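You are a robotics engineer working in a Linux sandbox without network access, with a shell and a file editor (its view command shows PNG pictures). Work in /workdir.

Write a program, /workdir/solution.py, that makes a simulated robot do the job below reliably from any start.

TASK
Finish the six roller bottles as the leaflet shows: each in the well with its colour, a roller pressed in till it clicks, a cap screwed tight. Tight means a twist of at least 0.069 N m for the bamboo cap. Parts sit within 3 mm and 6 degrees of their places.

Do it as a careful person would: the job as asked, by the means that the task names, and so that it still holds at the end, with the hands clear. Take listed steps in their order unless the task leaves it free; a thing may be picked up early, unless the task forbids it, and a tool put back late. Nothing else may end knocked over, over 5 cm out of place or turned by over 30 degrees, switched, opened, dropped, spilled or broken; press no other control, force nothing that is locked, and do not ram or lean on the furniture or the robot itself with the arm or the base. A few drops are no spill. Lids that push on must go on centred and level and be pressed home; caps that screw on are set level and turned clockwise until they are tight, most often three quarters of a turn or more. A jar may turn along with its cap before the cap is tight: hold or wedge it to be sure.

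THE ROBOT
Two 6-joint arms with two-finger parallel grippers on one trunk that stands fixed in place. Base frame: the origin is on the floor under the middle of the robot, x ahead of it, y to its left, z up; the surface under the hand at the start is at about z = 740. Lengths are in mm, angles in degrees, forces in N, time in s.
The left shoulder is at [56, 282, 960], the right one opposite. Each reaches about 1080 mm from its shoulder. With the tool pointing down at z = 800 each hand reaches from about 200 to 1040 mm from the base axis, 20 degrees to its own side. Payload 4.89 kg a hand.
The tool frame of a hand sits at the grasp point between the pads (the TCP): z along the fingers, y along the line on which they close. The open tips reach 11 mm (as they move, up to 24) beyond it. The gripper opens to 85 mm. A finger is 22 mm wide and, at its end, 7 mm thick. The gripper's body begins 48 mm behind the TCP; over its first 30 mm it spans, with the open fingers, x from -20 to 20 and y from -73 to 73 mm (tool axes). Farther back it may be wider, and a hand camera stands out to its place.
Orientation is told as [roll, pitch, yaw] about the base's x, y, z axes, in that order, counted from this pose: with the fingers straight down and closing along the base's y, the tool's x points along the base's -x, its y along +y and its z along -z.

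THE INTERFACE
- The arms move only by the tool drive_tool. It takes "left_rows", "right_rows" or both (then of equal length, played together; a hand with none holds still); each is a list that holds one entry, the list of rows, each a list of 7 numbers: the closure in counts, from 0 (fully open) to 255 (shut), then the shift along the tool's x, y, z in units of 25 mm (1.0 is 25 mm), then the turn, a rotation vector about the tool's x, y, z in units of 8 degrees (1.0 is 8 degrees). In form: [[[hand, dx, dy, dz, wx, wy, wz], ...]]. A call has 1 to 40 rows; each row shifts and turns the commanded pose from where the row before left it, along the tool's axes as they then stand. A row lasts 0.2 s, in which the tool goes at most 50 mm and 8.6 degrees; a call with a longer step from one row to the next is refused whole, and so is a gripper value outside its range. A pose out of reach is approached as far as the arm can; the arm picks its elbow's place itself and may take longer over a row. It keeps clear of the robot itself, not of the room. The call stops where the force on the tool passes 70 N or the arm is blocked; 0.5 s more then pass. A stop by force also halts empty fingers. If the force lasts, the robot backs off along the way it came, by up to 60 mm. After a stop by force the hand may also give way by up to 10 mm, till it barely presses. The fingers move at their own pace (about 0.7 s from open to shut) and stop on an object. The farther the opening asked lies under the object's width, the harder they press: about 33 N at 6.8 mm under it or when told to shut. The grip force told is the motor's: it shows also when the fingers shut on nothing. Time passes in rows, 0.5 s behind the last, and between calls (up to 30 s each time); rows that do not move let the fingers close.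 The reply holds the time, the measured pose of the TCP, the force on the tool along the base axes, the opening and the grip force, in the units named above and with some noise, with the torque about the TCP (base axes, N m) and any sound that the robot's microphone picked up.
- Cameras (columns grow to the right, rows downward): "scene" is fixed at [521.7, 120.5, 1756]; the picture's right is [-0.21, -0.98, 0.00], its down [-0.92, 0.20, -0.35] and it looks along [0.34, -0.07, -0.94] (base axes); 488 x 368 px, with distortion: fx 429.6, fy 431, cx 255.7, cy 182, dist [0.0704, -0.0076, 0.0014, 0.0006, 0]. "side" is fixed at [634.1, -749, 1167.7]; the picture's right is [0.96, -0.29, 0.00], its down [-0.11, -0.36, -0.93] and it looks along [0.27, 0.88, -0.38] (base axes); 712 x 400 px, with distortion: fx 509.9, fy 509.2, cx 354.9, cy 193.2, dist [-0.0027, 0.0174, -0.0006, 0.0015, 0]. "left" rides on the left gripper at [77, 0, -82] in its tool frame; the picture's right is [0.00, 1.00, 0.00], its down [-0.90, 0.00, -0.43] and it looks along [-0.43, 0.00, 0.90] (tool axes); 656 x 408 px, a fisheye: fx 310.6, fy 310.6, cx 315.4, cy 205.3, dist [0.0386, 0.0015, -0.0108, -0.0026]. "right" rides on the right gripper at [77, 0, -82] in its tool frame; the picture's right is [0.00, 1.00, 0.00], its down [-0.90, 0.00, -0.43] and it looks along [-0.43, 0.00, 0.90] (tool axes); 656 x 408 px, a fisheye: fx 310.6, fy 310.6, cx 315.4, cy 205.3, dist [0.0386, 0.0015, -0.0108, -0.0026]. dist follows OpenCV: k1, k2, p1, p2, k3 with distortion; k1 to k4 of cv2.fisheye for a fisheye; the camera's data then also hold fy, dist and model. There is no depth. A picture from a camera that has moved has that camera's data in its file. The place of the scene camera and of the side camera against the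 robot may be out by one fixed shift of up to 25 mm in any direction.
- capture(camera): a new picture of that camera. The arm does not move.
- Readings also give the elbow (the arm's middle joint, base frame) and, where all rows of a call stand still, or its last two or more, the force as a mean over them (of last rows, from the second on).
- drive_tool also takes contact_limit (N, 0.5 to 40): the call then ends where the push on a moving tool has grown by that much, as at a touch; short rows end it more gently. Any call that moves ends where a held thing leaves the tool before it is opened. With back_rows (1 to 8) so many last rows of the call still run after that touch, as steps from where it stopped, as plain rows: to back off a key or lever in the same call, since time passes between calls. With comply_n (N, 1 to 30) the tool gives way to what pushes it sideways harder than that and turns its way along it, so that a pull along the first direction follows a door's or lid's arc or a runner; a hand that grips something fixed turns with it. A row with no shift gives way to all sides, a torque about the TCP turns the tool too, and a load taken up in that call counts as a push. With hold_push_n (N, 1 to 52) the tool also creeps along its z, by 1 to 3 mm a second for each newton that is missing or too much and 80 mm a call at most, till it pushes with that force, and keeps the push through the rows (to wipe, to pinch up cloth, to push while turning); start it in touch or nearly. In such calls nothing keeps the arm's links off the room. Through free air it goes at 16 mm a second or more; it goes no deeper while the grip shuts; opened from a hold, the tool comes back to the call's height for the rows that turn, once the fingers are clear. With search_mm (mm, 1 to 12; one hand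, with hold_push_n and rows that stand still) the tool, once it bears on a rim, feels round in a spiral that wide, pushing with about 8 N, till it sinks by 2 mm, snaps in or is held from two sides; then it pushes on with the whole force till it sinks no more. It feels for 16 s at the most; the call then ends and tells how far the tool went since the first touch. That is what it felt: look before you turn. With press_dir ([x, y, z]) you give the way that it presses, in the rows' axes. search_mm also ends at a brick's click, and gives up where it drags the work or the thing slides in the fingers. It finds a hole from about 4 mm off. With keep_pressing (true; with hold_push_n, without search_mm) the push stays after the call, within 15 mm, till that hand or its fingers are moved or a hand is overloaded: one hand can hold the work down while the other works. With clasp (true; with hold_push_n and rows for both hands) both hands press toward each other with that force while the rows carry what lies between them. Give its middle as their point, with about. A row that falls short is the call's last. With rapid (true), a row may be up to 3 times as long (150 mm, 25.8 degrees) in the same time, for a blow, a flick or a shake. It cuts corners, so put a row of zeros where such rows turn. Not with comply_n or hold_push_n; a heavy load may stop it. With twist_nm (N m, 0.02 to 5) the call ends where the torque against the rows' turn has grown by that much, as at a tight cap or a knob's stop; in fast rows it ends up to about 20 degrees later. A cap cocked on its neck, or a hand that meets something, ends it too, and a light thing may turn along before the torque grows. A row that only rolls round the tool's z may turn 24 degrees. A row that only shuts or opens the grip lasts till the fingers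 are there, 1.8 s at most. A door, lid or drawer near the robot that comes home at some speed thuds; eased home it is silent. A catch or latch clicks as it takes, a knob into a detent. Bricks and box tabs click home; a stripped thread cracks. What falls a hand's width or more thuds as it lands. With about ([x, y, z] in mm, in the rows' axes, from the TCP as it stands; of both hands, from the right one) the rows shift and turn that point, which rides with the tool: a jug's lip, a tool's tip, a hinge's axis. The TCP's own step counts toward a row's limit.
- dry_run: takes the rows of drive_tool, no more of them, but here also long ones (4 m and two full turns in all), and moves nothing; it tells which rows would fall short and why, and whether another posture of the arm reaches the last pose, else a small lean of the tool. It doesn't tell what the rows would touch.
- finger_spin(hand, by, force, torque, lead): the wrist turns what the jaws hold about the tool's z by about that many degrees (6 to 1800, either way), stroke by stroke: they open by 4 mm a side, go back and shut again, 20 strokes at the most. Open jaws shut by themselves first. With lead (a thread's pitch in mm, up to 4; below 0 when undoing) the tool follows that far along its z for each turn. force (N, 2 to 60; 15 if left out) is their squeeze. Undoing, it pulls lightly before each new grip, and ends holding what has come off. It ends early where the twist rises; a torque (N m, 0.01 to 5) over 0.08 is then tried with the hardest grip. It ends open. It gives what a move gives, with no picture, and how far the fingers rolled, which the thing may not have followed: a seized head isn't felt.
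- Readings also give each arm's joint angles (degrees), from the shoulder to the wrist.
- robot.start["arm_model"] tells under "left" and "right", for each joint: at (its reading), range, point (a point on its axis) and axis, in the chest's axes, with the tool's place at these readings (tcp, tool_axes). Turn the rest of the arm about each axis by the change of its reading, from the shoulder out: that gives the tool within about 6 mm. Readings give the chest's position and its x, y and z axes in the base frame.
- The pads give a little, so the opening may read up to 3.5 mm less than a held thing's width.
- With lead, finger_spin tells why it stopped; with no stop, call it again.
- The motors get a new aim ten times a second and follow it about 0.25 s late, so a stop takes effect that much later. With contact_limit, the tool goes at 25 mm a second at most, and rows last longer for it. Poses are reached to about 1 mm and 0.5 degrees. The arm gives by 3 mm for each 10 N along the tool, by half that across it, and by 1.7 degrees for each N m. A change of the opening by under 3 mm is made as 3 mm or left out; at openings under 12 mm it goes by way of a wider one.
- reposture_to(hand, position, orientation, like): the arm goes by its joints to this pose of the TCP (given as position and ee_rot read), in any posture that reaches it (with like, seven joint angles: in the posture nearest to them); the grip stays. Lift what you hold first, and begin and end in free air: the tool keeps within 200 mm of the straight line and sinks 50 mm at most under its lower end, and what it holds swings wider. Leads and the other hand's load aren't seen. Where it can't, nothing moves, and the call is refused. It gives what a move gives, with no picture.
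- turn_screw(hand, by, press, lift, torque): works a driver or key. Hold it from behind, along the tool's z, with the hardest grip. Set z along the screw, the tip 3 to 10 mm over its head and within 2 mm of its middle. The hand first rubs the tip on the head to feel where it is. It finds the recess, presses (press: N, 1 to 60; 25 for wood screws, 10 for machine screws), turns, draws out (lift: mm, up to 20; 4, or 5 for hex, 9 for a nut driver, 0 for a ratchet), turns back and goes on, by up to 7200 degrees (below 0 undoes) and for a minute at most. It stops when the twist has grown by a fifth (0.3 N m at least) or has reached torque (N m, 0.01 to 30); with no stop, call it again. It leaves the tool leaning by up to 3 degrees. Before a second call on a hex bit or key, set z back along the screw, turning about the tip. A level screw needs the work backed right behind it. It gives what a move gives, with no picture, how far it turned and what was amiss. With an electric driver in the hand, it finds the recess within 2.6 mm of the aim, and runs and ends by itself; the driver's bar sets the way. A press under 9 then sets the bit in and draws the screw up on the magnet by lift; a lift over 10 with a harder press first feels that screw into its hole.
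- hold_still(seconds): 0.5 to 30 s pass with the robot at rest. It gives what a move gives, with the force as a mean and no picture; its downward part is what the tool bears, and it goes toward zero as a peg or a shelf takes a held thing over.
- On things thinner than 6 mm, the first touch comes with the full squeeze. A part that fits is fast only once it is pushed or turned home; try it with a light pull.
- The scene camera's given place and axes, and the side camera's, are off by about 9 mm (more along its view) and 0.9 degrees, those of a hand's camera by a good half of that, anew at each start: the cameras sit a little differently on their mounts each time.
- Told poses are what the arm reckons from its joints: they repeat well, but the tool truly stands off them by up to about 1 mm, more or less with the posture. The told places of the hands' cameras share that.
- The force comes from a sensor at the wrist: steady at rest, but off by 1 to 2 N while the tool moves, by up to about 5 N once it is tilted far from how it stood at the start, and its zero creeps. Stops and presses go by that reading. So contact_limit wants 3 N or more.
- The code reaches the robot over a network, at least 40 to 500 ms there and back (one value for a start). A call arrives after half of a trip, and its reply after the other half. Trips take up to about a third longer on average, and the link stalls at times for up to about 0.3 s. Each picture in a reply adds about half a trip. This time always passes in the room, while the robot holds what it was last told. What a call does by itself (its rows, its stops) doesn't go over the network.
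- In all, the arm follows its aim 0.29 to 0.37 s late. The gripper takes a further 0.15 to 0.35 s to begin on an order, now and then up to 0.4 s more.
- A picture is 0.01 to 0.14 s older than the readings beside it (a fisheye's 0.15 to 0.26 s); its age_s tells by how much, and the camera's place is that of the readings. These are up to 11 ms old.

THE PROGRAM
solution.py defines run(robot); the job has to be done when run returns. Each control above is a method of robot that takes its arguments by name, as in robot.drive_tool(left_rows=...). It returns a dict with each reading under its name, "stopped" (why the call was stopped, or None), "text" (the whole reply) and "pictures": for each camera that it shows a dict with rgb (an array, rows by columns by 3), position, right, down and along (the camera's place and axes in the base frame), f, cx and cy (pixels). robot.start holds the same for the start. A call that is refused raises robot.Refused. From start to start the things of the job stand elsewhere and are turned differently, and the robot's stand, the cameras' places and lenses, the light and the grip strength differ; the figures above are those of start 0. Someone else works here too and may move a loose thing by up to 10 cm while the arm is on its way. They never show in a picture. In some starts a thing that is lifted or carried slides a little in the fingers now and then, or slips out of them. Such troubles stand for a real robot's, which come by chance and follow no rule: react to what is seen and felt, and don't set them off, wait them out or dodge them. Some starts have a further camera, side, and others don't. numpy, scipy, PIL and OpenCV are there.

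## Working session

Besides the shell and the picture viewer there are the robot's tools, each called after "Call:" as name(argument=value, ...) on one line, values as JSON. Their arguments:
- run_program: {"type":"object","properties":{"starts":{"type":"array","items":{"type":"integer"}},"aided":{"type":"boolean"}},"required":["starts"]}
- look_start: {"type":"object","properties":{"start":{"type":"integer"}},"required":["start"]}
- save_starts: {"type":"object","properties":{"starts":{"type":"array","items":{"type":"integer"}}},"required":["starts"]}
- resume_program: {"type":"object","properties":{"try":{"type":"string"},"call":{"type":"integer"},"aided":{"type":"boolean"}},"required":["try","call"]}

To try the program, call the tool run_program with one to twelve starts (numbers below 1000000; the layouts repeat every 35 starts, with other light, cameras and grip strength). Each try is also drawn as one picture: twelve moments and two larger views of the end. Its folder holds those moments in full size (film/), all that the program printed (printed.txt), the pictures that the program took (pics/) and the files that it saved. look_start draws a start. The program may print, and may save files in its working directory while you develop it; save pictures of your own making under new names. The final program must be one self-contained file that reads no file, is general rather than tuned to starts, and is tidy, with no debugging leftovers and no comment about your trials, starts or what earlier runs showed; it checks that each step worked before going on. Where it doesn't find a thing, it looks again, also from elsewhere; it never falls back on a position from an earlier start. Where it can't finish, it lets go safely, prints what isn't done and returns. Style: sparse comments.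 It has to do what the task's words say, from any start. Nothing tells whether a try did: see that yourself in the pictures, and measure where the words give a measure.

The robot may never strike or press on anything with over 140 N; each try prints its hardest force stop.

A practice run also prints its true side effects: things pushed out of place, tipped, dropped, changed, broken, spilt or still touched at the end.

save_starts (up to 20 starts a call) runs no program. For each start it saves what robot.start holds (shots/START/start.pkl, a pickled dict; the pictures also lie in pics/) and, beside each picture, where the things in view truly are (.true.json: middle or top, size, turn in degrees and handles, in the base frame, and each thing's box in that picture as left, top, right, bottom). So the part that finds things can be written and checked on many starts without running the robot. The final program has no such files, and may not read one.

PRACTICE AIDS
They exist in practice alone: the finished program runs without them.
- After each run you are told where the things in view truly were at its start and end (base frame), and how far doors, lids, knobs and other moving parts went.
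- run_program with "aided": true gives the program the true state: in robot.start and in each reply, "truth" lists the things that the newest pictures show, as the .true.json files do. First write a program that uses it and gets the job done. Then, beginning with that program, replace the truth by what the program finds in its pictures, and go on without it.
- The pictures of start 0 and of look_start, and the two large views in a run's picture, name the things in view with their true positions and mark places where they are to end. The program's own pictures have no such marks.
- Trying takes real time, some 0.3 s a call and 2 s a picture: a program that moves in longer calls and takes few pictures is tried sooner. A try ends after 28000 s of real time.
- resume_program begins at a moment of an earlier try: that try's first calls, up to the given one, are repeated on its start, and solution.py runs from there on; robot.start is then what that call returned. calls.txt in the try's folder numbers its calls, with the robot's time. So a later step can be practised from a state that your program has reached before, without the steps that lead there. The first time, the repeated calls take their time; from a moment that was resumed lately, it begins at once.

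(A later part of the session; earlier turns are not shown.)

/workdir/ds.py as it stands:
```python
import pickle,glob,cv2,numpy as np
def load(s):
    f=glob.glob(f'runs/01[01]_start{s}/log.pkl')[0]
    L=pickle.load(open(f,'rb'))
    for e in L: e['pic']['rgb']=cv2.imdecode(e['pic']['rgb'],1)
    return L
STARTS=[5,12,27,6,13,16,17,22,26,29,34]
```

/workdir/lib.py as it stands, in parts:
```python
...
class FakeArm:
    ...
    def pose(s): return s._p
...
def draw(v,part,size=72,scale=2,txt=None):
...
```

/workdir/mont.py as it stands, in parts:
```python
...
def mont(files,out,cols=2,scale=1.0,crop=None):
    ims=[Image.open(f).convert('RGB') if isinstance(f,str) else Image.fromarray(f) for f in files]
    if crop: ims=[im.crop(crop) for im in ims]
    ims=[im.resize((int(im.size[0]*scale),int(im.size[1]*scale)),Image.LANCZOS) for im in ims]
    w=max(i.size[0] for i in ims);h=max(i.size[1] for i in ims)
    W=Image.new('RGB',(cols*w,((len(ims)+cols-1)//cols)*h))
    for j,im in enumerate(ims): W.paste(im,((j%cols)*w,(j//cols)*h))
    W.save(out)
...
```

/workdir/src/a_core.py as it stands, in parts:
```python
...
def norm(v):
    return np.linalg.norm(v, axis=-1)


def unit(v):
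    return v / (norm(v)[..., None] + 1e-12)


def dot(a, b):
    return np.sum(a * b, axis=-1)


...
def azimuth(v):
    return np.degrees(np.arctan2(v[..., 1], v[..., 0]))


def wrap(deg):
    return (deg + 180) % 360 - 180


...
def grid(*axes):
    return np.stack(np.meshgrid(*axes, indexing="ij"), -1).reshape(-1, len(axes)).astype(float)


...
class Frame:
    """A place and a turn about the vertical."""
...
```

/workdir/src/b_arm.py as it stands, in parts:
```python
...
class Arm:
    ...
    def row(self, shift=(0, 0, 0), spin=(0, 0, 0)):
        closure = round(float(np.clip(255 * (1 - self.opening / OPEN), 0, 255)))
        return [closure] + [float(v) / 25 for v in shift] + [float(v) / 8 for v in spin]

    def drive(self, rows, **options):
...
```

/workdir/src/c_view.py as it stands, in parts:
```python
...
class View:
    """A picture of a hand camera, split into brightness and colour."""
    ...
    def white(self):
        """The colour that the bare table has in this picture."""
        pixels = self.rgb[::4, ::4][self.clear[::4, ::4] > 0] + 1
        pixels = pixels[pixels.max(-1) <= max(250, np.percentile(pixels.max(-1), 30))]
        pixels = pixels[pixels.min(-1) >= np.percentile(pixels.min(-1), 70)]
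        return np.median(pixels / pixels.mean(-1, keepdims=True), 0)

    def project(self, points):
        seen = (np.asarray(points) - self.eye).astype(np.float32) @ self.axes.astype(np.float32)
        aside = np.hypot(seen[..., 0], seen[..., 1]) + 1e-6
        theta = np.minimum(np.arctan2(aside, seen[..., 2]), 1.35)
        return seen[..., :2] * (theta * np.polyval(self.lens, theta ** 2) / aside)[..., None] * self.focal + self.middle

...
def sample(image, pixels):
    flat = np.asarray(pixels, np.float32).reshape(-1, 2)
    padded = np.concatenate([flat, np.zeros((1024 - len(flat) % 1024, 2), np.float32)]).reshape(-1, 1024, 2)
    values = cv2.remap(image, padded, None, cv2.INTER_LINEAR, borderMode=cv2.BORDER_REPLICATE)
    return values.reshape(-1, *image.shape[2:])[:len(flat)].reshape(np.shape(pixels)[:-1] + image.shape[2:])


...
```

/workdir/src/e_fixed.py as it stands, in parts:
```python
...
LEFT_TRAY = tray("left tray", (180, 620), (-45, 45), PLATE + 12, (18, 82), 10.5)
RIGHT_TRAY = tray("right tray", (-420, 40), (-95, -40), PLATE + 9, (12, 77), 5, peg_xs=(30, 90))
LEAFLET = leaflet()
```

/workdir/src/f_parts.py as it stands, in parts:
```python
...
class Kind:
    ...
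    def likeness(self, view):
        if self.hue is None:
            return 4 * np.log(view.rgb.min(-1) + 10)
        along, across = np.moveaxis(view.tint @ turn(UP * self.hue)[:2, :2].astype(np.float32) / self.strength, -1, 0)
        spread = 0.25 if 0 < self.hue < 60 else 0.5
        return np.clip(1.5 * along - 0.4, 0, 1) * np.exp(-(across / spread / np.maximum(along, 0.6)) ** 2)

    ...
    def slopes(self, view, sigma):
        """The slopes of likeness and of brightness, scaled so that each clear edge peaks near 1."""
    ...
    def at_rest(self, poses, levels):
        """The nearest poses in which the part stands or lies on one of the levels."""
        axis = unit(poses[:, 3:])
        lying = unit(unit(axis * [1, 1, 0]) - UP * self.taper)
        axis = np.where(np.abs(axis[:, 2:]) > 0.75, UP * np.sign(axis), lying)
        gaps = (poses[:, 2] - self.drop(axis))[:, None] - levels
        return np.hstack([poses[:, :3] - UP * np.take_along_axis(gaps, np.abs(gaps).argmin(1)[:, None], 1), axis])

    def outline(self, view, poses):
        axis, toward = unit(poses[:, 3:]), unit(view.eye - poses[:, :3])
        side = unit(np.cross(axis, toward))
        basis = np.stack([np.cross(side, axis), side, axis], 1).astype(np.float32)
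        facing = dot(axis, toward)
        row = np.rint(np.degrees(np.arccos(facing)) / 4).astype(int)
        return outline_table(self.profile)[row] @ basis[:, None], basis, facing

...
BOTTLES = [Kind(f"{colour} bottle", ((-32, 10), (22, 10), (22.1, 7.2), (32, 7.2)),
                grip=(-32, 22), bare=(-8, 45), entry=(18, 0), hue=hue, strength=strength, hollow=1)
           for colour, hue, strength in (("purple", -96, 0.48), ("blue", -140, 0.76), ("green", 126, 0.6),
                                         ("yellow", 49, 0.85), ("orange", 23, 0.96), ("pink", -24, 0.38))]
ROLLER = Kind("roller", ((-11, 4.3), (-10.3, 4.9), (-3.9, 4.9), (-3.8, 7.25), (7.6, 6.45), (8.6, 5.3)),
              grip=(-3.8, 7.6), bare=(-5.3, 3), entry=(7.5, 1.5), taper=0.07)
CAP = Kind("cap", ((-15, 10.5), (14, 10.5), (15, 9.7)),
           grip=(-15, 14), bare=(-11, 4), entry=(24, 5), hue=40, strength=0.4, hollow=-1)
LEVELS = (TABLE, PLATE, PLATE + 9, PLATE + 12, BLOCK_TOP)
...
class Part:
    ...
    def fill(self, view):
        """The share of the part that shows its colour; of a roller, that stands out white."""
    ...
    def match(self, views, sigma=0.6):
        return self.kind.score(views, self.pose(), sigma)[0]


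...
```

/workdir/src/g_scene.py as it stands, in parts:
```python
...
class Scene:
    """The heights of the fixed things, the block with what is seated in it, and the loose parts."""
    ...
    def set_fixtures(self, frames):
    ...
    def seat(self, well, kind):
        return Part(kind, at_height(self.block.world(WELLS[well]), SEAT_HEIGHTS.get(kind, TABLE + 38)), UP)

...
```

```bash
cd /workdir && ls runs | head -12 | tr '\n' ' '; for r in runs/007* runs/008* runs/009*; do echo == $r; wc -l < $r/calls.txt; cut -c1-200 $r/printed.txt | tail -32; done
```

```text
003_start0 004_start0 005_start0 006_start0 007_start0 008_start0 009_start0 010_start12 010_start27 010_start5 011_start13 011_start16 == runs/007_start0
64
l move e[-1.   0.4  0.5] t 59.0 [599.0, 400.4, 950.5] [0.2, -40.0, -80.2] F [1.7, 2.6, -0.8] T [-0.35, 0.13, -0.19] w 84.8 0.0  
r move e[-0.3  0.1  1.2] t 61.2 [567.2, 59.6, 864.2] [0.0, 45.4, -179.7] F [-1.4, -0.7, -0.7] T [0.05, -0.23, 0.06] w 13.6 32.9  
   truth [('yellow ro', [587.0, 59.0, 778.0], -137.0, 0), ('steel rol', [587.0, 60.0, 851.0], -34.0, 4)]
l move e[-0.8  0.6  0.3] t 63.2 [563.2, 190.7, 893.7] [-0.2, -44.7, -79.9] F [1.9, 3.8, -0.7] T [-0.46, 0.17, -0.22] w 84.8 0.1  
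r move e[0.1 0.4 0.4] t 65.7 [568.6, 60.9, 839.4] [0.0, 45.4, -179.8] F [-1.8, -1.0, -0.9] T [0.07, -0.28, 0.08] w 13.6 32.7  
   truth [('yellow ro', [587.0, 59.0, 778.0], -137.0, 0), ('steel rol', [589.0, 61.0, 827.0], -34.0, 4)]
r search t 84.4 [570.8, 60.3, 828.1] [-0.5, 45.7, 179.1] F [-3.9, 0.8, 8.3] T [0.09, -0.32, 0.05] w 13.6 33.8  {'the right tool went since the first touch': [2.2, -1.0, 0.2]}
   truth [('yellow ro', [589.0, 60.0, 778.0], -138.0, 4), ('steel rol', [591.0, 60.0, 816.0], -35.0, 3)]
r push t 87.6 [571.0, 60.4, 826.7] [-0.5, 46.4, 179.9] F [-4.8, -1.0, 19.7] T [0.09, -0.55, 0.05] w 13.6 32.6  {'heard': 'snap'}
   truth [('yellow ro', [589.0, 60.0, 778.0], -137.0, 4), ('steel rol', [591.0, 60.0, 815.0], -34.0, 4)]
r grip 181 t 89.8 [570.8, 60.5, 826.6] [-0.5, 46.4, 179.9] F [-1.8, 0.0, -1.0] T [-0.02, -0.28, -0.02] w 24.0 0.0  
   truth [('yellow ro', [587.0, 60.0, 778.0], -138.0, 0), ('steel rol', [587.0, 60.0, 814.0], -34.0, 0)]
r move e[ 2.2 -1.2 -9.9] t 91.0 [569.7, 58.3, 883.1] [0.2, 43.9, -179.6] F [-1.1, -0.7, -1.2] T [0.05, -0.22, 0.03] w 24.0 0.0  
   truth [('yellow ro', [587.0, 60.0, 778.0], -138.0, 0), ('steel rol', [587.0, 60.0, 814.0], -34.0, 0)]
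r move e[-0.5  0.1 -0.2] t 94.8 [586.5, 59.6, 864.8] [0.1, 0.4, 89.9] F [0.1, 0.5, 0.0] T [-0.08, 0.02, -0.01] w 0.0 25.3  
r move e[-0.6  0.3  8.6] t 97.7 [586.4, 59.8, 848.6] [0.1, 0.4, 90.0] F [0.4, -0.2, 0.2] T [0.02, 0.07, -0.01] w 0.0 24.6 row 11 (right hand): the force on the tool changed by as much as was asked; th
   truth [('yellow ro', [587.0, 60.0, 778.0], -138.0, 0), ('steel rol', [587.0, 60.0, 814.0], -34.0, 0)]
r push 10 t 100.1 [587.2, 60.3, 848.3] [-0.1, 0.3, 90.0] F [-0.7, -0.6, 9.5] T [-0.01, 0.04, -0.01] w 0.0 23.0  
   truth [('yellow ro', [587.0, 60.0, 778.0], -138.0, 0), ('steel rol', [587.0, 60.0, 814.0], -34.0, 1)]
r push 20 t 102.5 [588.2, 61.1, 848.1] [-0.3, 0.2, 89.9] F [-1.5, -1.0, 19.6] T [-0.05, 0.03, -0.01] w 0.0 22.9  
   truth [('yellow ro', [588.0, 60.0, 778.0], -138.0, 1), ('steel rol', [588.0, 61.0, 814.0], -34.0, 1)]
r push 30 t 105.0 [588.5, 60.9, 848.0] [-0.5, 0.1, 90.0] F [-3.2, -1.6, 31.8] T [-0.08, 0.08, 0.0] w 0.0 23.2  
   truth [('yellow ro', [588.0, 60.0, 778.0], -138.0, 1), ('steel rol', [589.0, 61.0, 814.0], -34.0, 1)]
r push 40 t 107.4 [588.5, 61.4, 848.0] [-0.6, 0.0, 90.0] F [-3.5, -2.4, 39.7] T [-0.11, 0.08, -0.01] w 0.0 23.1  
   truth [('yellow ro', [588.0, 60.0, 778.0], -138.0, 1), ('steel rol', [589.0, 61.0, 814.0], -34.0, 2)]
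r push 50 t 109.9 [588.8, 61.5, 847.9] [-0.8, 0.0, 90.0] F [-4.8, -3.6, 49.9] T [-0.12, 0.09, 0.0] w 0.0 23.1  
   truth [('yellow ro', [588.0, 60.0, 778.0], -138.0, 2), ('steel rol', [589.0, 61.0, 814.0], -34.0, 2)]
r move e[ -1.3  -1.7 -25. ] t 111.1 [585.7, 57.8, 875.0] [0.9, 0.2, 89.9] F [0.1, 0.0, -0.6] T [-0.01, 0.02, -0.01] w 0.0 24.7  
   truth [('yellow ro', [587.0, 60.0, 778.0], -138.0, 0), ('steel rol', [587.0, 60.0, 814.0], -34.0, 0)]
l move e[-0.7  0.4  0.7] t 113.2 [599.3, 400.4, 950.7] [-0.3, -39.7, -79.8] F [1.4, 3.3, -0.8] T [-0.44, 0.11, -0.14] w 84.8 0.0  
r move e[ 0.1  1.2 -0.7] t 116.5 [864.1, -154.8, 857.8] [0.1, -45.0, 96.9] F [1.4, -0.4, -0.4] T [0.12, 0.15, 0.15] w 34.0 0.1  
== runs/008_start0
96
   truth [('bottle bl', [580.0, 80.0, 752.0], -90.0, 0), ('yellow ro', [587.0, 60.0, 778.0], -138.0, 0), ('bamboo ca', [595.0, 60.0, 853.0], -126.0, 1)]
l move e[-0.6 -0.6 -0.2] t 133.2 [556.8, 226.7, 906.6] [0.2, -44.9, -80.0] F [1.8, 3.6, -1.2] T [-0.48, 0.12, -0.21] w 84.8 0.2  
r move e[-0.8 -1.9 26.1] t 137.3 [571.5, 55.8, 852.5] [0.4, -45.0, 9.8] F [-1.4, -0.7, -0.1] T [0.06, -0.19, 0.0] w 20.0 32.7 row 9 (right hand): the force on the tool changed by as much as was asked;
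   truth [('bottle bl', [580.0, 80.0, 752.0], -90.0, 0), ('yellow ro', [587.0, 60.0, 778.0], -138.0, 0), ('bamboo ca', [595.0, 60.0, 840.0], -126.0, 1)]
r grip 154 t 139.3 [571.6, 55.8, 852.5] [0.4, -45.0, 9.8] F [-1.5, -0.6, -0.4] T [0.06, -0.19, 0.0] w 34.0 0.0  
   truth [('bottle bl', [580.0, 80.0, 752.0], -90.0, 0), ('yellow ro', [587.0, 60.0, 778.0], -138.0, 0)]
r move e[-0.3  0.3 -0.1] t 140.3 [571.0, 57.0, 884.3] [-0.3, -44.8, 10.3] F [-1.4, -0.8, -0.6] T [0.06, -0.2, 0.03] w 34.0 0.0  
   truth [('bottle bl', [580.0, 80.0, 752.0], -90.0, 0), ('yellow ro', [587.0, 60.0, 778.0], -138.0, 0)]
r move e[-0.1  0.2  0.1] t 143.9 [586.9, 59.7, 880.1] [0.0, 0.1, 90.1] F [-0.1, 0.2, 0.0] T [-0.04, -0.01, -0.01] w 34.0 0.1  
r move e[0.1 0.3 0. ] t 147.1 [587.1, 59.8, 880.0] [0.2, 0.2, 180.0] F [0.2, 0.5, -0.2] T [-0.07, 0.04, -0.02] w 34.0 0.1  
r move e[ 0.2  0.6 -0.4] t 148.2 [587.2, 60.1, 841.6] [0.2, 0.2, 179.9] F [0.2, 0.6, 0.2] T [-0.09, 0.04, 0.01] w 34.0 0.0  
r grip 255 t 149.8 [587.2, 60.0, 841.8] [0.2, 0.2, 179.9] F [0.2, 0.4, 0.4] T [-0.07, 0.05, 0.01] w 12.8 32.8  
   truth [('bottle bl', [580.0, 80.0, 752.0], -90.0, 0), ('yellow ro', [587.0, 60.0, 778.0], -138.0, 0)]
r turn t 151.6 [587.1, 60.0, 841.8] [0.0, 0.4, 139.9] F [0.4, -0.6, 3.9] T [-0.09, 0.05, 0.02] w 12.8 33.2  
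   truth [('bottle bl', [580.0, 80.0, 752.0], -90.0, 0), ('yellow ro', [587.0, 60.0, 778.0], -177.0, 0)]
r turn t 153.5 [587.0, 60.2, 841.7] [0.0, 0.3, 100.1] F [-0.3, -0.2, 4.1] T [-0.07, 0.17, 0.01] w 12.8 33.3  
   truth [('bottle bl', [580.0, 80.0, 752.0], -90.0, 0), ('yellow ro', [588.0, 61.0, 778.0], 152.0, 0)]
r turn t 155.3 [586.7, 60.3, 841.7] [0.1, 0.4, 60.0] F [-0.4, -0.6, 4.4] T [-0.03, 0.1, 0.02] w 12.8 32.5  
   truth [('bottle bl', [580.0, 80.0, 752.0], -90.0, 0), ('yellow ro', [588.0, 61.0, 778.0], 121.0, 0)]
r turn t 157.1 [586.8, 60.2, 841.7] [-0.2, 0.1, 20.1] F [-0.6, -0.3, 4.3] T [-0.05, 0.1, 0.01] w 12.8 32.7  
   truth [('bottle bl', [580.0, 80.0, 752.0], -90.0, 0), ('yellow ro', [588.0, 60.0, 778.0], 90.0, 0)]
r turn t 158.9 [586.8, 59.9, 841.7] [0.0, -0.1, -19.9] F [-0.1, 1.0, 3.8] T [-0.05, -0.04, 0.0] w 12.8 33.0  
   truth [('bottle bl', [580.0, 80.0, 752.0], -90.0, 0), ('yellow ro', [588.0, 60.0, 778.0], 57.0, 0)]
r turn t 160.8 [587.0, 59.9, 841.7] [0.1, 0.0, -59.8] F [-0.1, 1.4, 4.4] T [-0.12, 0.07, 0.02] w 12.8 32.0  
   truth [('bottle bl', [580.0, 80.0, 752.0], -90.0, 0), ('yellow ro', [588.0, 60.0, 778.0], 25.0, 0)]
r turn t 162.6 [587.5, 60.0, 841.7] [-0.1, -0.1, -100.0] F [-0.6, -0.2, 4.7] T [-0.12, 0.05, 0.01] w 12.8 32.8  
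   truth [('bottle bl', [580.0, 80.0, 752.0], -90.0, 0), ('yellow ro', [588.0, 59.0, 778.0], -12.0, 0)]
r turn t 164.4 [587.0, 60.3, 841.7] [-0.1, -0.1, -140.0] F [-1.0, 0.0, 6.8] T [-0.17, 0.14, 0.01] w 12.8 33.0  
   truth [('bottle bl', [580.0, 80.0, 752.0], -90.0, 0), ('yellow ro', [587.0, 60.0, 778.0], -50.0, 0)]
r spin t 225.3 [586.1, 58.9, 842.9] [-0.9, -0.1, 40.1] F [0.1, 0.3, 0.2] T [-0.06, 0.04, -0.01] w 20.4 0.1  {'fingers rolled': 720.0, 'strokes': 6}
   truth [('bottle bl', [580.0, 79.0, 752.0], -90.0, 0), ('yellow ro', [587.0, 60.0, 778.0], -49.0, 0)]
None
== runs/009_start0
104
r turn t 153.6 [587.8, 60.2, 837.3] [0.1, 0.1, 116.2] F [-1.7, -1.3, 11.3] T [-0.09, 0.14, 0.0] w 20.4 32.6  
   truth [('yellow ro', [589.0, 59.0, 778.0], -140.0, 0), ('bamboo ca', [589.0, 60.0, 820.0], 170.0, 0)]
r turn t 156.0 [587.9, 60.3, 836.7] [-0.2, 0.1, 52.3] F [0.4, -0.6, 10.2] T [-0.2, 0.06, 0.01] w 20.4 32.5  
   truth [('yellow ro', [588.0, 59.0, 778.0], -141.0, 0), ('bamboo ca', [588.0, 60.0, 819.0], 106.0, 0)]
r turn t 158.6 [588.2, 60.1, 836.3] [-0.2, 0.0, -11.9] F [0.5, -1.2, 9.8] T [-0.2, -0.02, 0.01] w 20.4 33.3  
   truth [('yellow ro', [588.0, 60.0, 778.0], -143.0, 0), ('bamboo ca', [588.0, 60.0, 819.0], 42.0, 0)]
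r turn t 161.0 [587.4, 59.8, 835.9] [-0.1, -0.2, -75.8] F [-0.7, -1.1, 8.8] T [-0.11, 0.08, 0.0] w 20.4 33.0  
   truth [('yellow ro', [588.0, 60.0, 778.0], -144.0, 0), ('bamboo ca', [588.0, 60.0, 819.0], -22.0, 0)]
r turn t 163.5 [587.4, 60.3, 835.5] [-0.1, -0.5, -139.8] F [-1.5, -0.7, 8.8] T [-0.14, 0.08, 0.02] w 20.4 33.0  
   truth [('yellow ro', [588.0, 60.0, 778.0], -146.0, 1), ('bamboo ca', [589.0, 61.0, 818.0], -86.0, 1)]
r grip 166 t 165.6 [587.4, 60.3, 835.5] [-0.1, -0.5, -139.8] F [0.2, 0.5, 0.3] T [-0.08, 0.03, 0.0] w 29.2 0.1  
r back t 169.6 [587.4, 60.2, 831.2] [0.0, 0.0, -179.7] F [0.3, 0.5, 0.3] T [-0.07, 0.05, -0.01] w 29.2 0.1  
r grip 255 t 171.1 [587.4, 60.2, 831.3] [0.0, 0.0, -179.8] F [0.0, 0.8, 0.1] T [-0.1, 0.01, -0.01] w 20.4 33.0  
r turn t 173.9 [587.8, 60.1, 827.1] [-0.2, 0.1, 100.3] F [-3.0, -4.6, 24.5] T [-0.16, 0.25, 0.02] w 20.0 32.5  
   truth [('yellow ro', [589.0, 60.0, 778.0], -147.0, 0), ('bamboo ca', [588.0, 60.0, 818.0], -157.0, 0)]
r turn t 176.7 [587.6, 60.3, 826.5] [0.0, -0.3, 20.3] F [-1.7, -2.0, 23.7] T [-0.03, 0.11, 0.01] w 20.0 32.6  
   truth [('yellow ro', [589.0, 60.0, 778.0], -147.0, 0), ('bamboo ca', [589.0, 60.0, 817.0], 124.0, 0)]
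r turn t 179.6 [587.6, 60.6, 826.0] [0.1, 0.1, -59.9] F [-1.9, -1.4, 23.1] T [-0.28, -0.01, 0.02] w 20.0 32.7  
   truth [('yellow ro', [589.0, 60.0, 778.0], -148.0, 0), ('bamboo ca', [589.0, 60.0, 816.0], 44.0, 0)]
r turn t 182.4 [587.9, 60.4, 825.0] [-0.1, 0.2, -139.5] F [-1.7, -1.5, 23.6] T [-0.18, 0.1, 0.01] w 20.0 33.0  
   truth [('yellow ro', [589.0, 60.0, 778.0], -148.0, 0), ('bamboo ca', [589.0, 60.0, 816.0], -36.0, 0)]
r grip 166 t 184.3 [587.7, 60.3, 825.0] [-0.1, 0.2, -139.6] F [0.1, 0.6, -0.3] T [-0.09, 0.03, 0.0] w 30.0 0.0  
r back t 188.3 [586.7, 60.1, 812.6] [-0.1, -0.1, -179.6] F [0.2, 0.2, -0.1] T [-0.04, 0.05, 0.0] w 30.0 0.0  
r grip 255 t 189.7 [586.7, 60.0, 812.6] [0.0, -0.1, -179.7] F [0.1, 0.1, 0.0] T [-0.04, 0.03, -0.01] w 20.0 32.8  
r turn t 192.5 [588.1, 60.1, 788.4] [-0.2, -0.2, 100.3] F [-6.2, -7.3, 36.4] T [-0.11, 0.31, 0.07] w 20.4 32.4  
   truth [('yellow ro', [589.0, 60.0, 778.0], -161.0, 0), ('bamboo ca', [588.0, 60.0, 815.0], -121.0, 0)]
r turn t 195.6 [588.9, 60.7, 787.9] [0.1, -0.3, 20.8] F [-5.1, -6.6, 43.7] T [-0.1, 0.17, 0.33] w 20.4 32.0  
   truth [('yellow ro', [589.0, 60.0, 778.0], 148.0, 1), ('bamboo ca', [589.0, 61.0, 815.0], 160.0, 1)]
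r turn t 198.4 [589.4, 58.8, 787.8] [-0.1, -0.6, -59.2] F [-5.9, -12.4, 46.9] T [-0.35, 0.18, 0.34] w 20.4 32.1  
   truth [('yellow ro', [589.0, 60.0, 778.0], 68.0, 1), ('bamboo ca', [590.0, 59.0, 815.0], 80.0, 2)]
r turn t 201.2 [588.3, 59.7, 787.5] [-0.1, 0.0, -139.0] F [-7.1, -8.9, 44.6] T [-0.2, 0.51, 0.43] w 20.4 32.4  
   truth [('yellow ro', [589.0, 60.0, 778.0], -12.0, 1), ('bamboo ca', [589.0, 59.0, 815.0], 0.0, 1)]
```

```bash
cd /workdir && cat > lg.sh <<'E'
#!/bin/sh
# lg.sh run from to [pattern]
awk -v a=$2 -v b=$3 '$1+0>=a && $1+0<=b && $1 ~ /^[0-9]+$/' runs/$1/log.txt | grep -E "${4:-.}" | sed 's/  */ /g; s/ s1.00 l1.00//; s/, /,/g; s/-0\.0\([],]\)/0\1/g; s/\.0\([],]\)/\1/g; s/TRUE [a-z ]*err/err/' | cut -c1-160
E
cat > dl.sh <<'E'
#!/bin/sh
awk -v a=$2 -v b=$3 '$1+0>=a && $1+0<=b' runs/$1/drive.txt | sed "s/('hold_push_n', /H/; s/('twist_nm', /T/; s/('contact_limit', /C/; s/('rapid', True)/R/; s/; the commanded pose is now the measured one//; s/the force on the tool changed by as much as was asked/CONTACT/; s/the torque grew by the amount asked/TWIST/; s/ (.* hand)//; s/ t[0-9.]* / /" | cut -c1-230
E
chmod +x lg.sh dl.sh; ./lg.sh 012_start12 0 330 '!!|=calib|=locate|track_block|seat_bottle|press_roller|=push|=check|pick <.*G' | head -90
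```

```text
 9 =track_block v3 F(827,201.7,140.0)
 9 =locate_block F(827,201.7,140.0)
 17 =calibrate F(823.3,199.9,140.5) [2,-2.2,-4.6,-0.3,-0.3,0.1] [pu,bl,gr,ye,or,pi]
 34 =track_block v15 F(826.1,200.4,140.6)
 34 =locate_block F(826.1,200.4,140.6)
 42 =calibrate F(823.6,200,140.9) [-1.6,-2.9,1.7,-0.2,0.1,-0.2] [pu,bl,gr,ye,or,pi]
 58 =track_block v27 F(823.3,200.1,140.9)
 58 =locate_block F(823.3,200.1,140.9)
 71 =track_block v28 F(581.6,89.1,89.7)
 71 =locate_block F(581.6,89.1,89.7)
 79 =calibrate F(581.2,89.2,89.6) [3,-3.1,-4.3,-0.5,-0.2,0.2] [pu,bl,gr,ye,or,pi]
 79 seat_bottle 0
 83 pick <purple bottle [926,526.4,772] ax[0,0,1] s0.22 l0.04> G(m9.4 left [925.7,526.4,793.8] R[0,0,21] o32 b10.7 d1)
 91 =check_held v35 <purple bottle [0.8,0,23.6] ax[0.05,0,-1]> err[-0.2,0.2,-1] tilt0
 91 =track_block v35 F(582.1,88.9,89.6)
 98 seat_bottle 1
 102 pick <blue bottle [754.2,485.7,780] ax[0,0,1] s0.39 l0.13> G(m9.4 left [754.6,486.6,801.5] R[0,0,62] o32 b10.0 d1)
 109 =check_held v39 <blue bottle [0.7,0,24] ax[0.06,0,-1]> err[-0.2,-1,-0.5] tilt0
 109 =track_block v39 F(581.4,88.8,89.6)
 114 =push 8 [576,26.4,801.9]
 118 seat_bottle 2
 122 pick <green bottle [915.8,475.6,750] ax[1,-0.08,0] s0.22 l0.02> G(m6.9 left [921.6,475.1,765.7] R[0,0,-4] o28 b8.6 d0)
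 136 pick <green bottle [712.2,229.6,745.5] ax[0.98,-0.15,0.08] s0.22 l0.03> G(m8.0 left [737.6,225.7,767] R[0,40,-9] o32 b4.1 d1)
 143 =check_held v45 <green bottle [4.9,0,40] ax[-0.68,0,-0.73]> err[0.8,-10.2,-4.4] tilt5
 143 =track_block v45 F(581.1,89.6,89.9)
 148 =push 8 [570.9,93,823.8]
 151 =check_held v46 <green bottle [4.6,0,36.8] ax[-0.62,0,-0.78]> err[2,-5.7,-2.4] tilt1
 151 =track_block v46 F(576.9,92.3,89.6)
 156 =push 8 [557.6,88.3,808.9]
 160 !! seat_bottle the green bottle does not stand in its well
 170 seat_bottle 2
 178 pick <green bottle [549.2,78.6,779.9] ax[-0.67,0.19,-0.71] s0.22 l0.04> G(m7.6 left [544.2,80,790] R[0,0,-16] o32 b10.0 d0)
 182 !! pick the green bottle is not in the fingers
 192 seat_bottle 2
 200 pick <green bottle [567.1,76.2,796] ax[0,0,-1] s0.17 l0.07> G(m7.3 left [574,73.5,825.9] R[0,40,-21] o32 b10.5 d0)
 204 !! pick the green bottle is not in the fingers
 214 seat_bottle 2
 218 pick <green bottle [565.2,76.8,796] ax[0,0,-1] s0.17 l0.06> G(m7.3 left [572.6,80.7,823.2] R[0,40,28] o32 b10.5 d0)
 222 !! pick the green bottle is not in the fingers
 232 seat_bottle 2
 240 !! inspect the green bottle is not where it was seen
 242 seat_bottle 2
 271 !! fetch no green bottle was found
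 273 seat_bottle 2
 296 pick <green bottle [564.8,77.1,796] ax[0,0,-1] s0.17 l0.04> G(m7.3 left [570.4,69.3,812.4] R[0,40,-55] o32 b10.2 d0)
 319 pick <green bottle [727,219.1,750] ax[-0.95,0.31,0] s0.15 l0.01> G(m8.6 left [710.5,224.6,766.3] R[0,-45,-18] o32 b6.2 d1)
 326 =check_held v109 <green bottle [-3.6,0,28.9] ax[0.65,0,-0.76]> err[-0.4,-2.3,-6.8] tilt1
 326 =track_block v109 None
 328 =track_block v110 F(571.9,95.9,89.6)
 328 =locate_block F(571.9,95.9,89.6)
```

```bash
cd /workdir && grep -A22 "=survey" runs/012_start6/log.txt | sed -n '/survey right/,$p' | grep -E "<(cap|roller)" | head -20 | sed 's/  */ /g'; ./lg.sh 012_start6 195 330 | grep -v -E "fetch|mount|recover| inspect" | head -60
```

```text
 <cap [836.2,-220.8,758.5] ax[0.79, -0.61, 0.0] s0.42 l0.04>
 <cap [880.4,-162.6,758.5] ax[-0.69, -0.72, 0.0] s0.41 l0.05>
 <cap [852.5,-412.3,750.5] ax[0.96, -0.26, -0.0] s0.36 l0.01>
 <cap [815.2,-259.3,758.5] ax[0.75, 0.66, 0.0] s0.32 l0.01>
 <cap [762.9,-159.9,758.5] ax[-0.59, -0.81, 0.0] s0.31 l0.00>
 <cap [956.1,-220.0,754.6] ax[0.81, -0.37, -0.46] s0.41 l0.14>
 <roller [807.9,-157.6,755.0] ax[0.77, 0.64, -0.07] s0.45 l0.09>
 <roller [655.8,-356.3,747.0] ax[-0.31, 0.95, -0.07] s0.32 l0.08>
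 <roller [676.7,-389.7,747.0] ax[-0.75, 0.66, -0.07] s0.32 l0.08>
 <roller [902.5,-369.7,755.0] ax[-1.0, 0.01, -0.07] s0.37 l0.09>
 <roller [812.4,-376.7,755.0] ax[0.65, 0.75, -0.07] s0.47 l0.11>
 <roller [617.2,-227.1,747.0] ax[0.99, -0.14, -0.07] s0.23 l0.06>
 195 =inspect <orange bottle [844.7,154.7,768.1] ax[0.05,0.03,1] s0.31 l0.10> v58 err[-1.3,-0.3,-3.9] tilt0
 195 pick <orange bottle [844.7,154.7,768.1] ax[0.05,0.03,1] s0.31 l0.10> G(m9.4 left [847.4,156.3,787.5] R[0,1,31] o32 b9.0 d1)
 198 =lower [847.4,156.3,787.5] -0.16
 200 =pick <orange bottle [2.7,0,19.2] ax[-0.05,0,-1]> 19.50
 202 =check_held v59 <orange bottle [1.2,0,17.6] ax[0.04,0,-1]> err[-0.6,-0.4,-2.5] tilt3
 202 =track_block v59 F(586.9,60.3,-90.3)
 204 =lower [594.6,-1.6,792.5] 1.00
 208 seat_bottle 5
 212 =inspect <pink bottle [828.3,357.5,780] ax[0,0,1] s0.31 l0.16> v62 err[0.3,-0.5,0] tilt0
 212 pick <pink bottle [828.3,357.5,780] ax[0,0,1] s0.31 l0.16> G(m9.4 left [828.2,357.5,798.5] R[0,0,8] o32 b10.9 d1)
 215 =lower [828.2,357.5,798.5] -0.54
 217 =pick <pink bottle [0.2,0,18] ax[0,0,-1]> 19.50
 219 =check_held v63 <pink bottle [0.5,0,21.5] ax[0.03,0,-1]> err[-0.2,-0.4,-0.6] tilt0
 219 =track_block v63 F(587.1,60.8,-90.6)
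 221 =lower [594.7,-40.2,796.5] 1.98
 225 calibrate right
 228 =track_block v65 F(586.9,60.8,-90.4)
 228 =locate_block F(586.9,60.8,-90.4)
 236 =calibrate F(596.4,60.4,-95.6) [-23.2,-15.9,-4.8,4.9,3.7,5.4] [pu,bl,gr,ye,or,pi]
 236 press_roller 0
 240 =inspect <roller [609,-231.9,747] ax[0.98,-0.2,-0.07] s0.19 l0.04> v71 err[-9,-4.9,0] tilt94
 240 pick <roller [609,-231.9,747] ax[0.98,-0.2,-0.07] s0.19 l0.04> G(m7.8 right [623.4,-234.8,764.8] R[0,53,-11] o26 b3.9 d1)
 243 =lower [623.4,-234.8,764.8] -0.20
 245 =pick <roller [-4.9,0,22.9] ax[-0.65,0,-0.76]> 14.00
 247 =check_held v72 <roller [-4.1,0,24.2] ax[-0.66,0,-0.75]> err[-0.3,-0.3,-9.7] tilt4
 247 =track_block v72 None
 249 =track_block v73 F(595.1,59.9,-94.7)
 249 =locate_block F(595.1,59.9,-94.7)
 253 =lower [597.9,172.3,828] 2.51
 259 =lower [611.4,158.9,843.5] 0.06
 259 !! press_roller the roller is not on its bottle
 269 press_roller 0
 273 =inspect <roller [651.3,-364.5,744.1] ax[-0.23,0.97,0.06] s0.37 l0.15> v79 err[-4.7,-8.5,-2.9] tilt94
 273 pick <roller [651.3,-364.5,744.1] ax[-0.23,0.97,0.06] s0.37 l0.15> G(m6.7 right [650.2,-359.9,765.8] R[0,0,-77] o27 b3.2 d0)
 276 =lower [650.2,-359.9,765.8] -0.68
 278 =pick <roller [-4.5,0,21] ax[1,0,-0.06]> 14.00
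 281 =lower [574.2,-270,767] 0.22
 283 =set_down <roller [580.1,-270.3,746.4] ax[-1,0,0] s0.20 l1.00>
 287 =inspect <roller [583.4,-275.4,747] ax[-0.99,0.13,-0.07] s0.21 l0.05> v81 err[11.4,-3.4,0] tilt94
 287 pick <roller [583.4,-275.4,747] ax[-0.99,0.13,-0.07] s0.21 l0.05> G(m7.1 right [582.3,-275.2,765.8] R[0,0,-7] o27 b5.9 d0)
 290 =lower [582.3,-275.2,765.8] -0.17
 292 =pick <roller [-1.1,0,18.6] ax[1,0,0.07]> 14.00
 295 =lower [580.2,-270,764.9] 0.19
 297 =set_down <roller [579.8,-270.3,746.4] ax[-1,0,0] s0.20 l1.00>
 301 =inspect <roller [580.4,-269.7,747] ax[-0.99,0.08,-0.07] s0.23 l0.05> v83 err[12.4,0.3,0] tilt94
 301 pick <roller [580.4,-269.7,747] ax[-0.99,0.08,-0.07] s0.23 l0.05> G(m6.8 right [574.3,-269.2,768.1] R[0,-25,-4] o27 b4.1 d0)
 304 =lower [574.3,-269.2,768.1] 0.37
 305 !! pick the roller is not in the fingers
 315 press_roller 0
 319 =inspect <roller [576.6,-275.4,747] ax[-0.97,0.25,-0.07] s0.20 l0.04> v89 err[10.6,-7.4,0] tilt94
 319 pick <roller [576.6,-275.4,747] ax[-0.97,0.25,-0.07] s0.20 l0.04> G(m6.9 right [576,-275.3,765.8] R[0,0,166] o27 b5.9 d0)
 322 =lower [576,-275.3,765.8] 0.43
 324 =pick <roller [0.8,0,19.2] ax[-1,0,0.07]> 14.00
 327 =lower [579.5,-270,765.5] -0.29
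 329 =set_down <roller [580.3,-269.9,746] ax[1,0,0] s0.20 l1.00>
```

```bash
cd /workdir && cat lib.py; ls runs/012_start12/pics | head -5; ls runs/012_start12/pics | wc -l; cat mont.py
```

```text
import glob,time,pickle,sys
for f in sorted(glob.glob('/workdir/src/[a-k]_*.py')): exec(compile(open(f).read(),f,'exec'))
from ds import *
from mont import mont
class FakeArm:
    def __init__(s,name): s.name=name; s.mount=np.zeros(6)
    def pose(s): return s._p
    def width(s): return s._w
def mkviews(s,mounts=None):
    L=load(s); A={h:FakeArm(h) for h in ('left','right')}; V=[]
    if mounts:
        for h in A: A[h].mount=mounts[h]
    for e in L:
        a=A[e['arm']]; a._p=e['pose']; a._w=e['width']; v=View(e['pic'],a); v.raw=e['pic']['rgb']; v.truth=e['truth']; V.append(v)
    return V,A
def rectify(v,frame,xs,ys,z,img=None):
    P=frame.world(grid(xs,ys,[z])).reshape(len(xs),len(ys),3)
    return sample(v.raw if img is None else img,v.project(P))
def draw(v,part,size=72,scale=2,txt=None):
    k=part.kind; tw=unit(v.eye-part.centre); sd=unit(np.cross(part.axis,tw)); B=np.stack([np.cross(sd,part.axis),sd,part.axis])
    pts=outline_table(k.profile)[int(round(angle(part.axis,tw)/4))][0]@B+part.centre
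    c=v.project(part.centre); im=cv2.resize(cv2.getRectSubPix(v.raw,(size,size),tuple(map(float,c))),None,fx=scale,fy=scale,interpolation=cv2.INTER_CUBIC)
    f=lambda P:tuple(((v.project(P)-c)*scale+(size*scale-1)/2).round().astype(int).tolist())
    for p in pts: cv2.circle(im,f(p),1,(255,0,0),-1)
    cv2.circle(im,f(part.centre+part.axis*k.half),2,(0,200,0),-1)
    if txt: cv2.putText(im,txt,(1,11),0,.38,(0,0,255))
    return im
np.set_printoptions(suppress=True,linewidth=200)
000_left.json
000_left.png
000_right.json
000_right.png
000_scene.json
534
import sys
from PIL import Image
def mont(files,out,cols=2,scale=1.0,crop=None):
    ims=[Image.open(f).convert('RGB') if isinstance(f,str) else Image.fromarray(f) for f in files]
    if crop: ims=[im.crop(crop) for im in ims]
    ims=[im.resize((int(im.size[0]*scale),int(im.size[1]*scale)),Image.LANCZOS) for im in ims]
    w=max(i.size[0] for i in ims);h=max(i.size[1] for i in ims)
    W=Image.new('RGB',(cols*w,((len(ims)+cols-1)//cols)*h))
    for j,im in enumerate(ims): W.paste(im,((j%cols)*w,(j//cols)*h))
    W.save(out)
if __name__=='__main__':
    mont(sys.argv[4:],sys.argv[1],int(sys.argv[2]),float(sys.argv[3]))
```

```bash
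cd /workdir
cat >> lib.py <<'E'
from PIL import Image
KINDS={k.name:k for k in BOTTLES+[ROLLER,CAP]}; FIX={k.name:k for k in (LEFT_TRAY,RIGHT_TRAY,LEAFLET)}
class Run:
    def __init__(s,name):
        s.name=name; s.E=[]; f=open(f'/workdir/runs/{name}/views.pkl','rb')
        while True:
            try: s.E.append(pickle.load(f))
            except EOFError: break
        s.files=sorted([x for x in glob.glob(f'/workdir/runs/{name}/pics/*.png') if '/000_' not in x],key=lambda x:int(x.split('/')[-1].split('_')[0]))[-len(s.E):]
    def view(s,n,mount=None):
        e=s.E[n]; a=FakeArm(e['arm']); a.mount=e['mount'] if mount is None else mount; a._p=e['pose']; a._w=e['width']
        pic=dict(e['pic']); pic['rgb']=np.array(Image.open(s.files[n]).convert('RGB')); v=View(pic,a); v.raw=pic['rgb']; v.truth=e['truth']; v.n=n; return v
    def scene(s,n):
        e=s.E[n]; sc=Scene(); sc.set_fixtures({FIX[k]:Frame(*v) for k,v in e['fix'].items()}); sc.block=Frame(*e['block'])
        sc.seated=[[KINDS[k] for k in w] for w in e['seated']]; sc.parts=[Part(KINDS[p[0]],*p[1:]) for p in e['parts']]; return sc
E
ls runs/012_start12/pics | sed -n 7,14p | tr '\n' ' '; python - <<'E'
from lib import *
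r=Run('012_start12'); print(len(r.E),len(r.files),r.files[0],r.E[0]['call'])
mont([r.files[i] for i in (41,42,43,44,45,47)],'v/a.png',2,1)
E
```

```text
000_side.json 000_side.png 003_left.json 003_left.png 006_left.json 006_left.png 008_left.json 008_left.png 263 263 /workdir/runs/012_start12/pics/003_left.png 3
```

View /workdir/v/a.png

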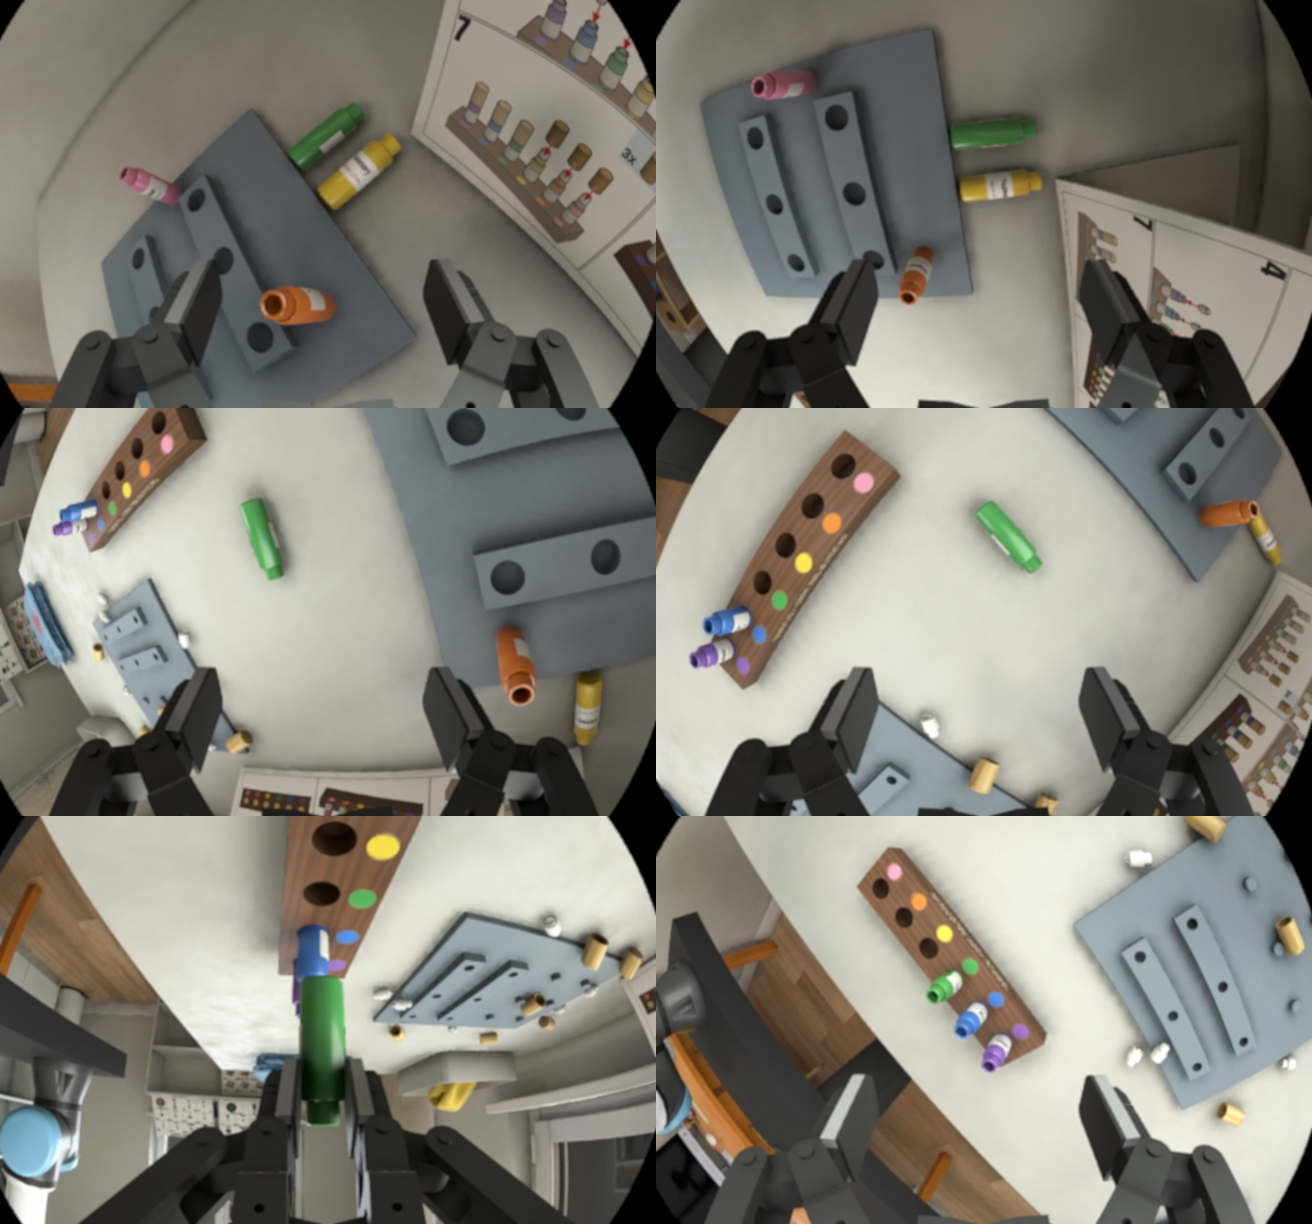

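```bash
cd /workdir && python - <<'E'
from lib import *
r=Run('012_start12'); ims=[]
for n,c in ((42,(335,133)),(43,(262,130)),(45,(322,200)),(47,(288,170))):
    v=r.view(n); k=BOTTLES[2]
    sl=np.s_[c[1]-60:c[1]+60,c[0]-60:c[0]+60]
    t=v.tint[sl]; m=(norm(t)>0.3)&(abs(wrap(azimuth(t)-126))<40)
    print(n,v.white(),np.percentile(azimuth(t[m]),[10,50,90]),np.percentile(norm(t[m]),[10,50,90]))
    ims+=[v.raw[sl],np.dstack([k.likeness(v)[sl]*255]*3).astype(np.uint8)]
sc=r.scene(47); b=sc.seat(2,k); print(b.fill(v),b.centre); ims.append(draw(v,b,120,1))
print([ (t['name'],t['centre'],t['tilt']) for t in v.truth if 'green' in t['name'] or 'block' in t['name']], sc.block.origin)
v=r.view(44); ims.append(draw(v,Part(k,[712.2,229.6,745.5],[0.98,-0.15,0.08]),120,1)); print([ (t['name'],t['centre'],t['tilt']) for t in v.truth if 'green' in t['name']])
mont(ims,'v/a.png',5,2)
E
```

```text
42 [1.0346117  1.0168906  0.94746786] [114.58086395 118.82200623 123.04295349] [0.37704471 0.48518205 0.52913576]
43 [1.0211504  1.020753   0.95750165] [121.99372406 125.19970703 128.01239929] [0.34810536 0.52904165 0.59923553]
45 [1.0164169 1.0202112 0.9631507] [117.15561752 121.59721756 124.82210007] [0.40363482 0.54480886 0.60510687]
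47 [1.0202444 1.0211993 0.9581705] [108.10861969 124.08589935 125.51500702] [0.36486483 0.5502944  0.64641607]
0.4642857142857143 [568.76857011  72.33099419 778.        ]
[('bottle block', [571.0, 95.0, 752.0], 0), ('green roller bottle', [564.0, 75.0, 778.0], 0)] [576.92454791  92.2678953    0.        ]
[('green roller bottle', [712.0, 230.0, 750.0], 90)]
```

View /workdir/v/a.png

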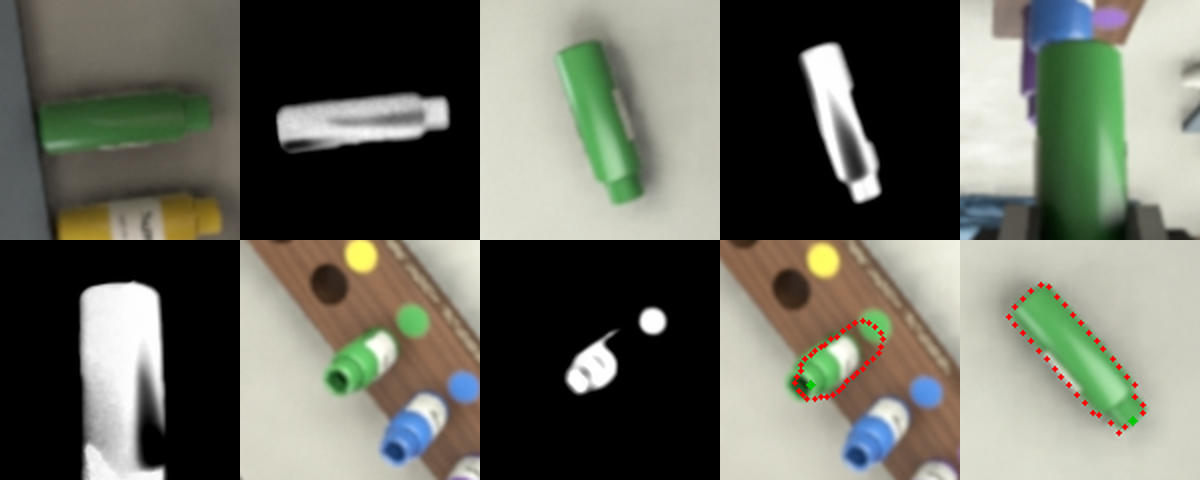

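```bash
cd /workdir && cat > t20.py <<'E'
from lib import *
import re
def inspections(name,upto=10**9):
    for l in open(f'runs/{name}/log.txt'):
        m=re.match(r'\s*(\d+)\s+=inspect <(.*?) (\[.*?\]) ax(\[.*?\]) s(\S+) l(\S+)> v(\d+) (?:TRUE (.*) err(\[.*\]) tilt(\d+))?',l)
        if m and int(m[1])<upto:
            yield Part(KINDS[m[2]],eval(m[3]),eval(m[4]),float(m[5]),float(m[6])),int(m[7]),(m[9] and np.array(eval(m[3]))-eval(m[9])),m[10] and int(m[10])
if __name__=='__main__':
  ins=np.arange(-1,2.01,0.25)
  for name,upto in (('012_start0',1500),('012_start6',225),('012_start12',140)):
    r=Run(name); acc={}
    for p,n,true,tilt in inspections(name,upto):
        if true is None: continue
        k=p.kind; pose=k.at_rest(np.hstack([true,p.axis])[None],np.array(LEVELS))
        if abs(pose[0,2]-true[2])>1: continue
        for v in (r.view(n-1),r.view(n)):
            o=k.outline(v,pose)[0]; px=v.project(pose[:,None,:3]+o[:,0]); inw=unit(v.project(pose[:,None,:3]+o[:,0]-o[:,1])-px)
            sh=grid(np.arange(-3,3.1,.25),np.arange(-3,3.1,.25))[:,None]; row=[]
            for d in ins:
                s=sample(k.slopes(v,0.6),px+sh+d*inw)
                row.append([(dot(s[...,:2],inw).clip(0)**2).mean(1).max(),(dot(s[...,2:],inw)**2).mean(1).max()])
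            acc.setdefault(k.name.split()[-1],[]).append(row)
    for kk,a in acc.items(): print(name,kk,len(a),(np.mean(a,0).T*100).round().astype(int).tolist())
E
python t20.py
```

```text
012_start0 bottle 12 [[20, 22, 24, 26, 28, 31, 33, 35, 36, 36, 35, 33, 32], [24, 27, 30, 32, 33, 33, 32, 31, 29, 28, 27, 28, 28]]
012_start0 roller 22 [[29, 33, 38, 43, 47, 49, 48, 46, 43, 39, 37, 34, 33], [23, 26, 30, 34, 37, 39, 38, 36, 34, 31, 29, 27, 26]]
012_start0 cap 18 [[25, 26, 27, 31, 36, 41, 45, 47, 48, 46, 42, 37, 33], [23, 22, 23, 25, 28, 30, 31, 32, 31, 30, 29, 27, 26]]
012_start6 bottle 18 [[17, 18, 19, 21, 23, 26, 28, 31, 32, 32, 32, 30, 28], [23, 25, 27, 27, 27, 26, 25, 24, 23, 23, 23, 23, 24]]
012_start12 bottle 8 [[21, 22, 24, 25, 26, 27, 29, 31, 33, 35, 36, 36, 35], [21, 22, 23, 23, 23, 23, 22, 22, 21, 21, 21, 22, 21]]
```

```bash
cd /workdir && cat > t21.py <<'E'
from lib import *
import re
def helds(name,upto=10**9):
    for l in open(f'runs/{name}/log.txt'):
        m=re.match(r'\s*(\d+)\s+=check_held v(\d+) <(.*?) (\[.*?\]) ax(\[.*?\]) s\S+ l\S+> (?:TRUE (.*) err(\[.*\]) tilt(\d+))?',l)
        if m and int(m[1])<upto: yield Part(KINDS[m[3]],eval(m[4]),eval(m[5])),int(m[2]),m[7] and np.array(eval(m[7])),m[8]
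def world(v,h): p,R=v.tool; return Part(h.kind,p+R@h.centre,R@h.axis)
if __name__=='__main__':
    r=Run('012_start0'); ims=[]
    for h,n,err,tilt in helds('012_start0'):
        v=r.view(n); ims.append(draw(v,world(v,h),160 if h.kind in BOTTLES else 80 if h.kind is ROLLER else 120,1.5 if h.kind in BOTTLES else 3 if h.kind is ROLLER else 2,f'{n} {err}'))
    mont(ims[:20],'v/a.png',5,1)
E
python t21.py
```

```text
(no output)
```

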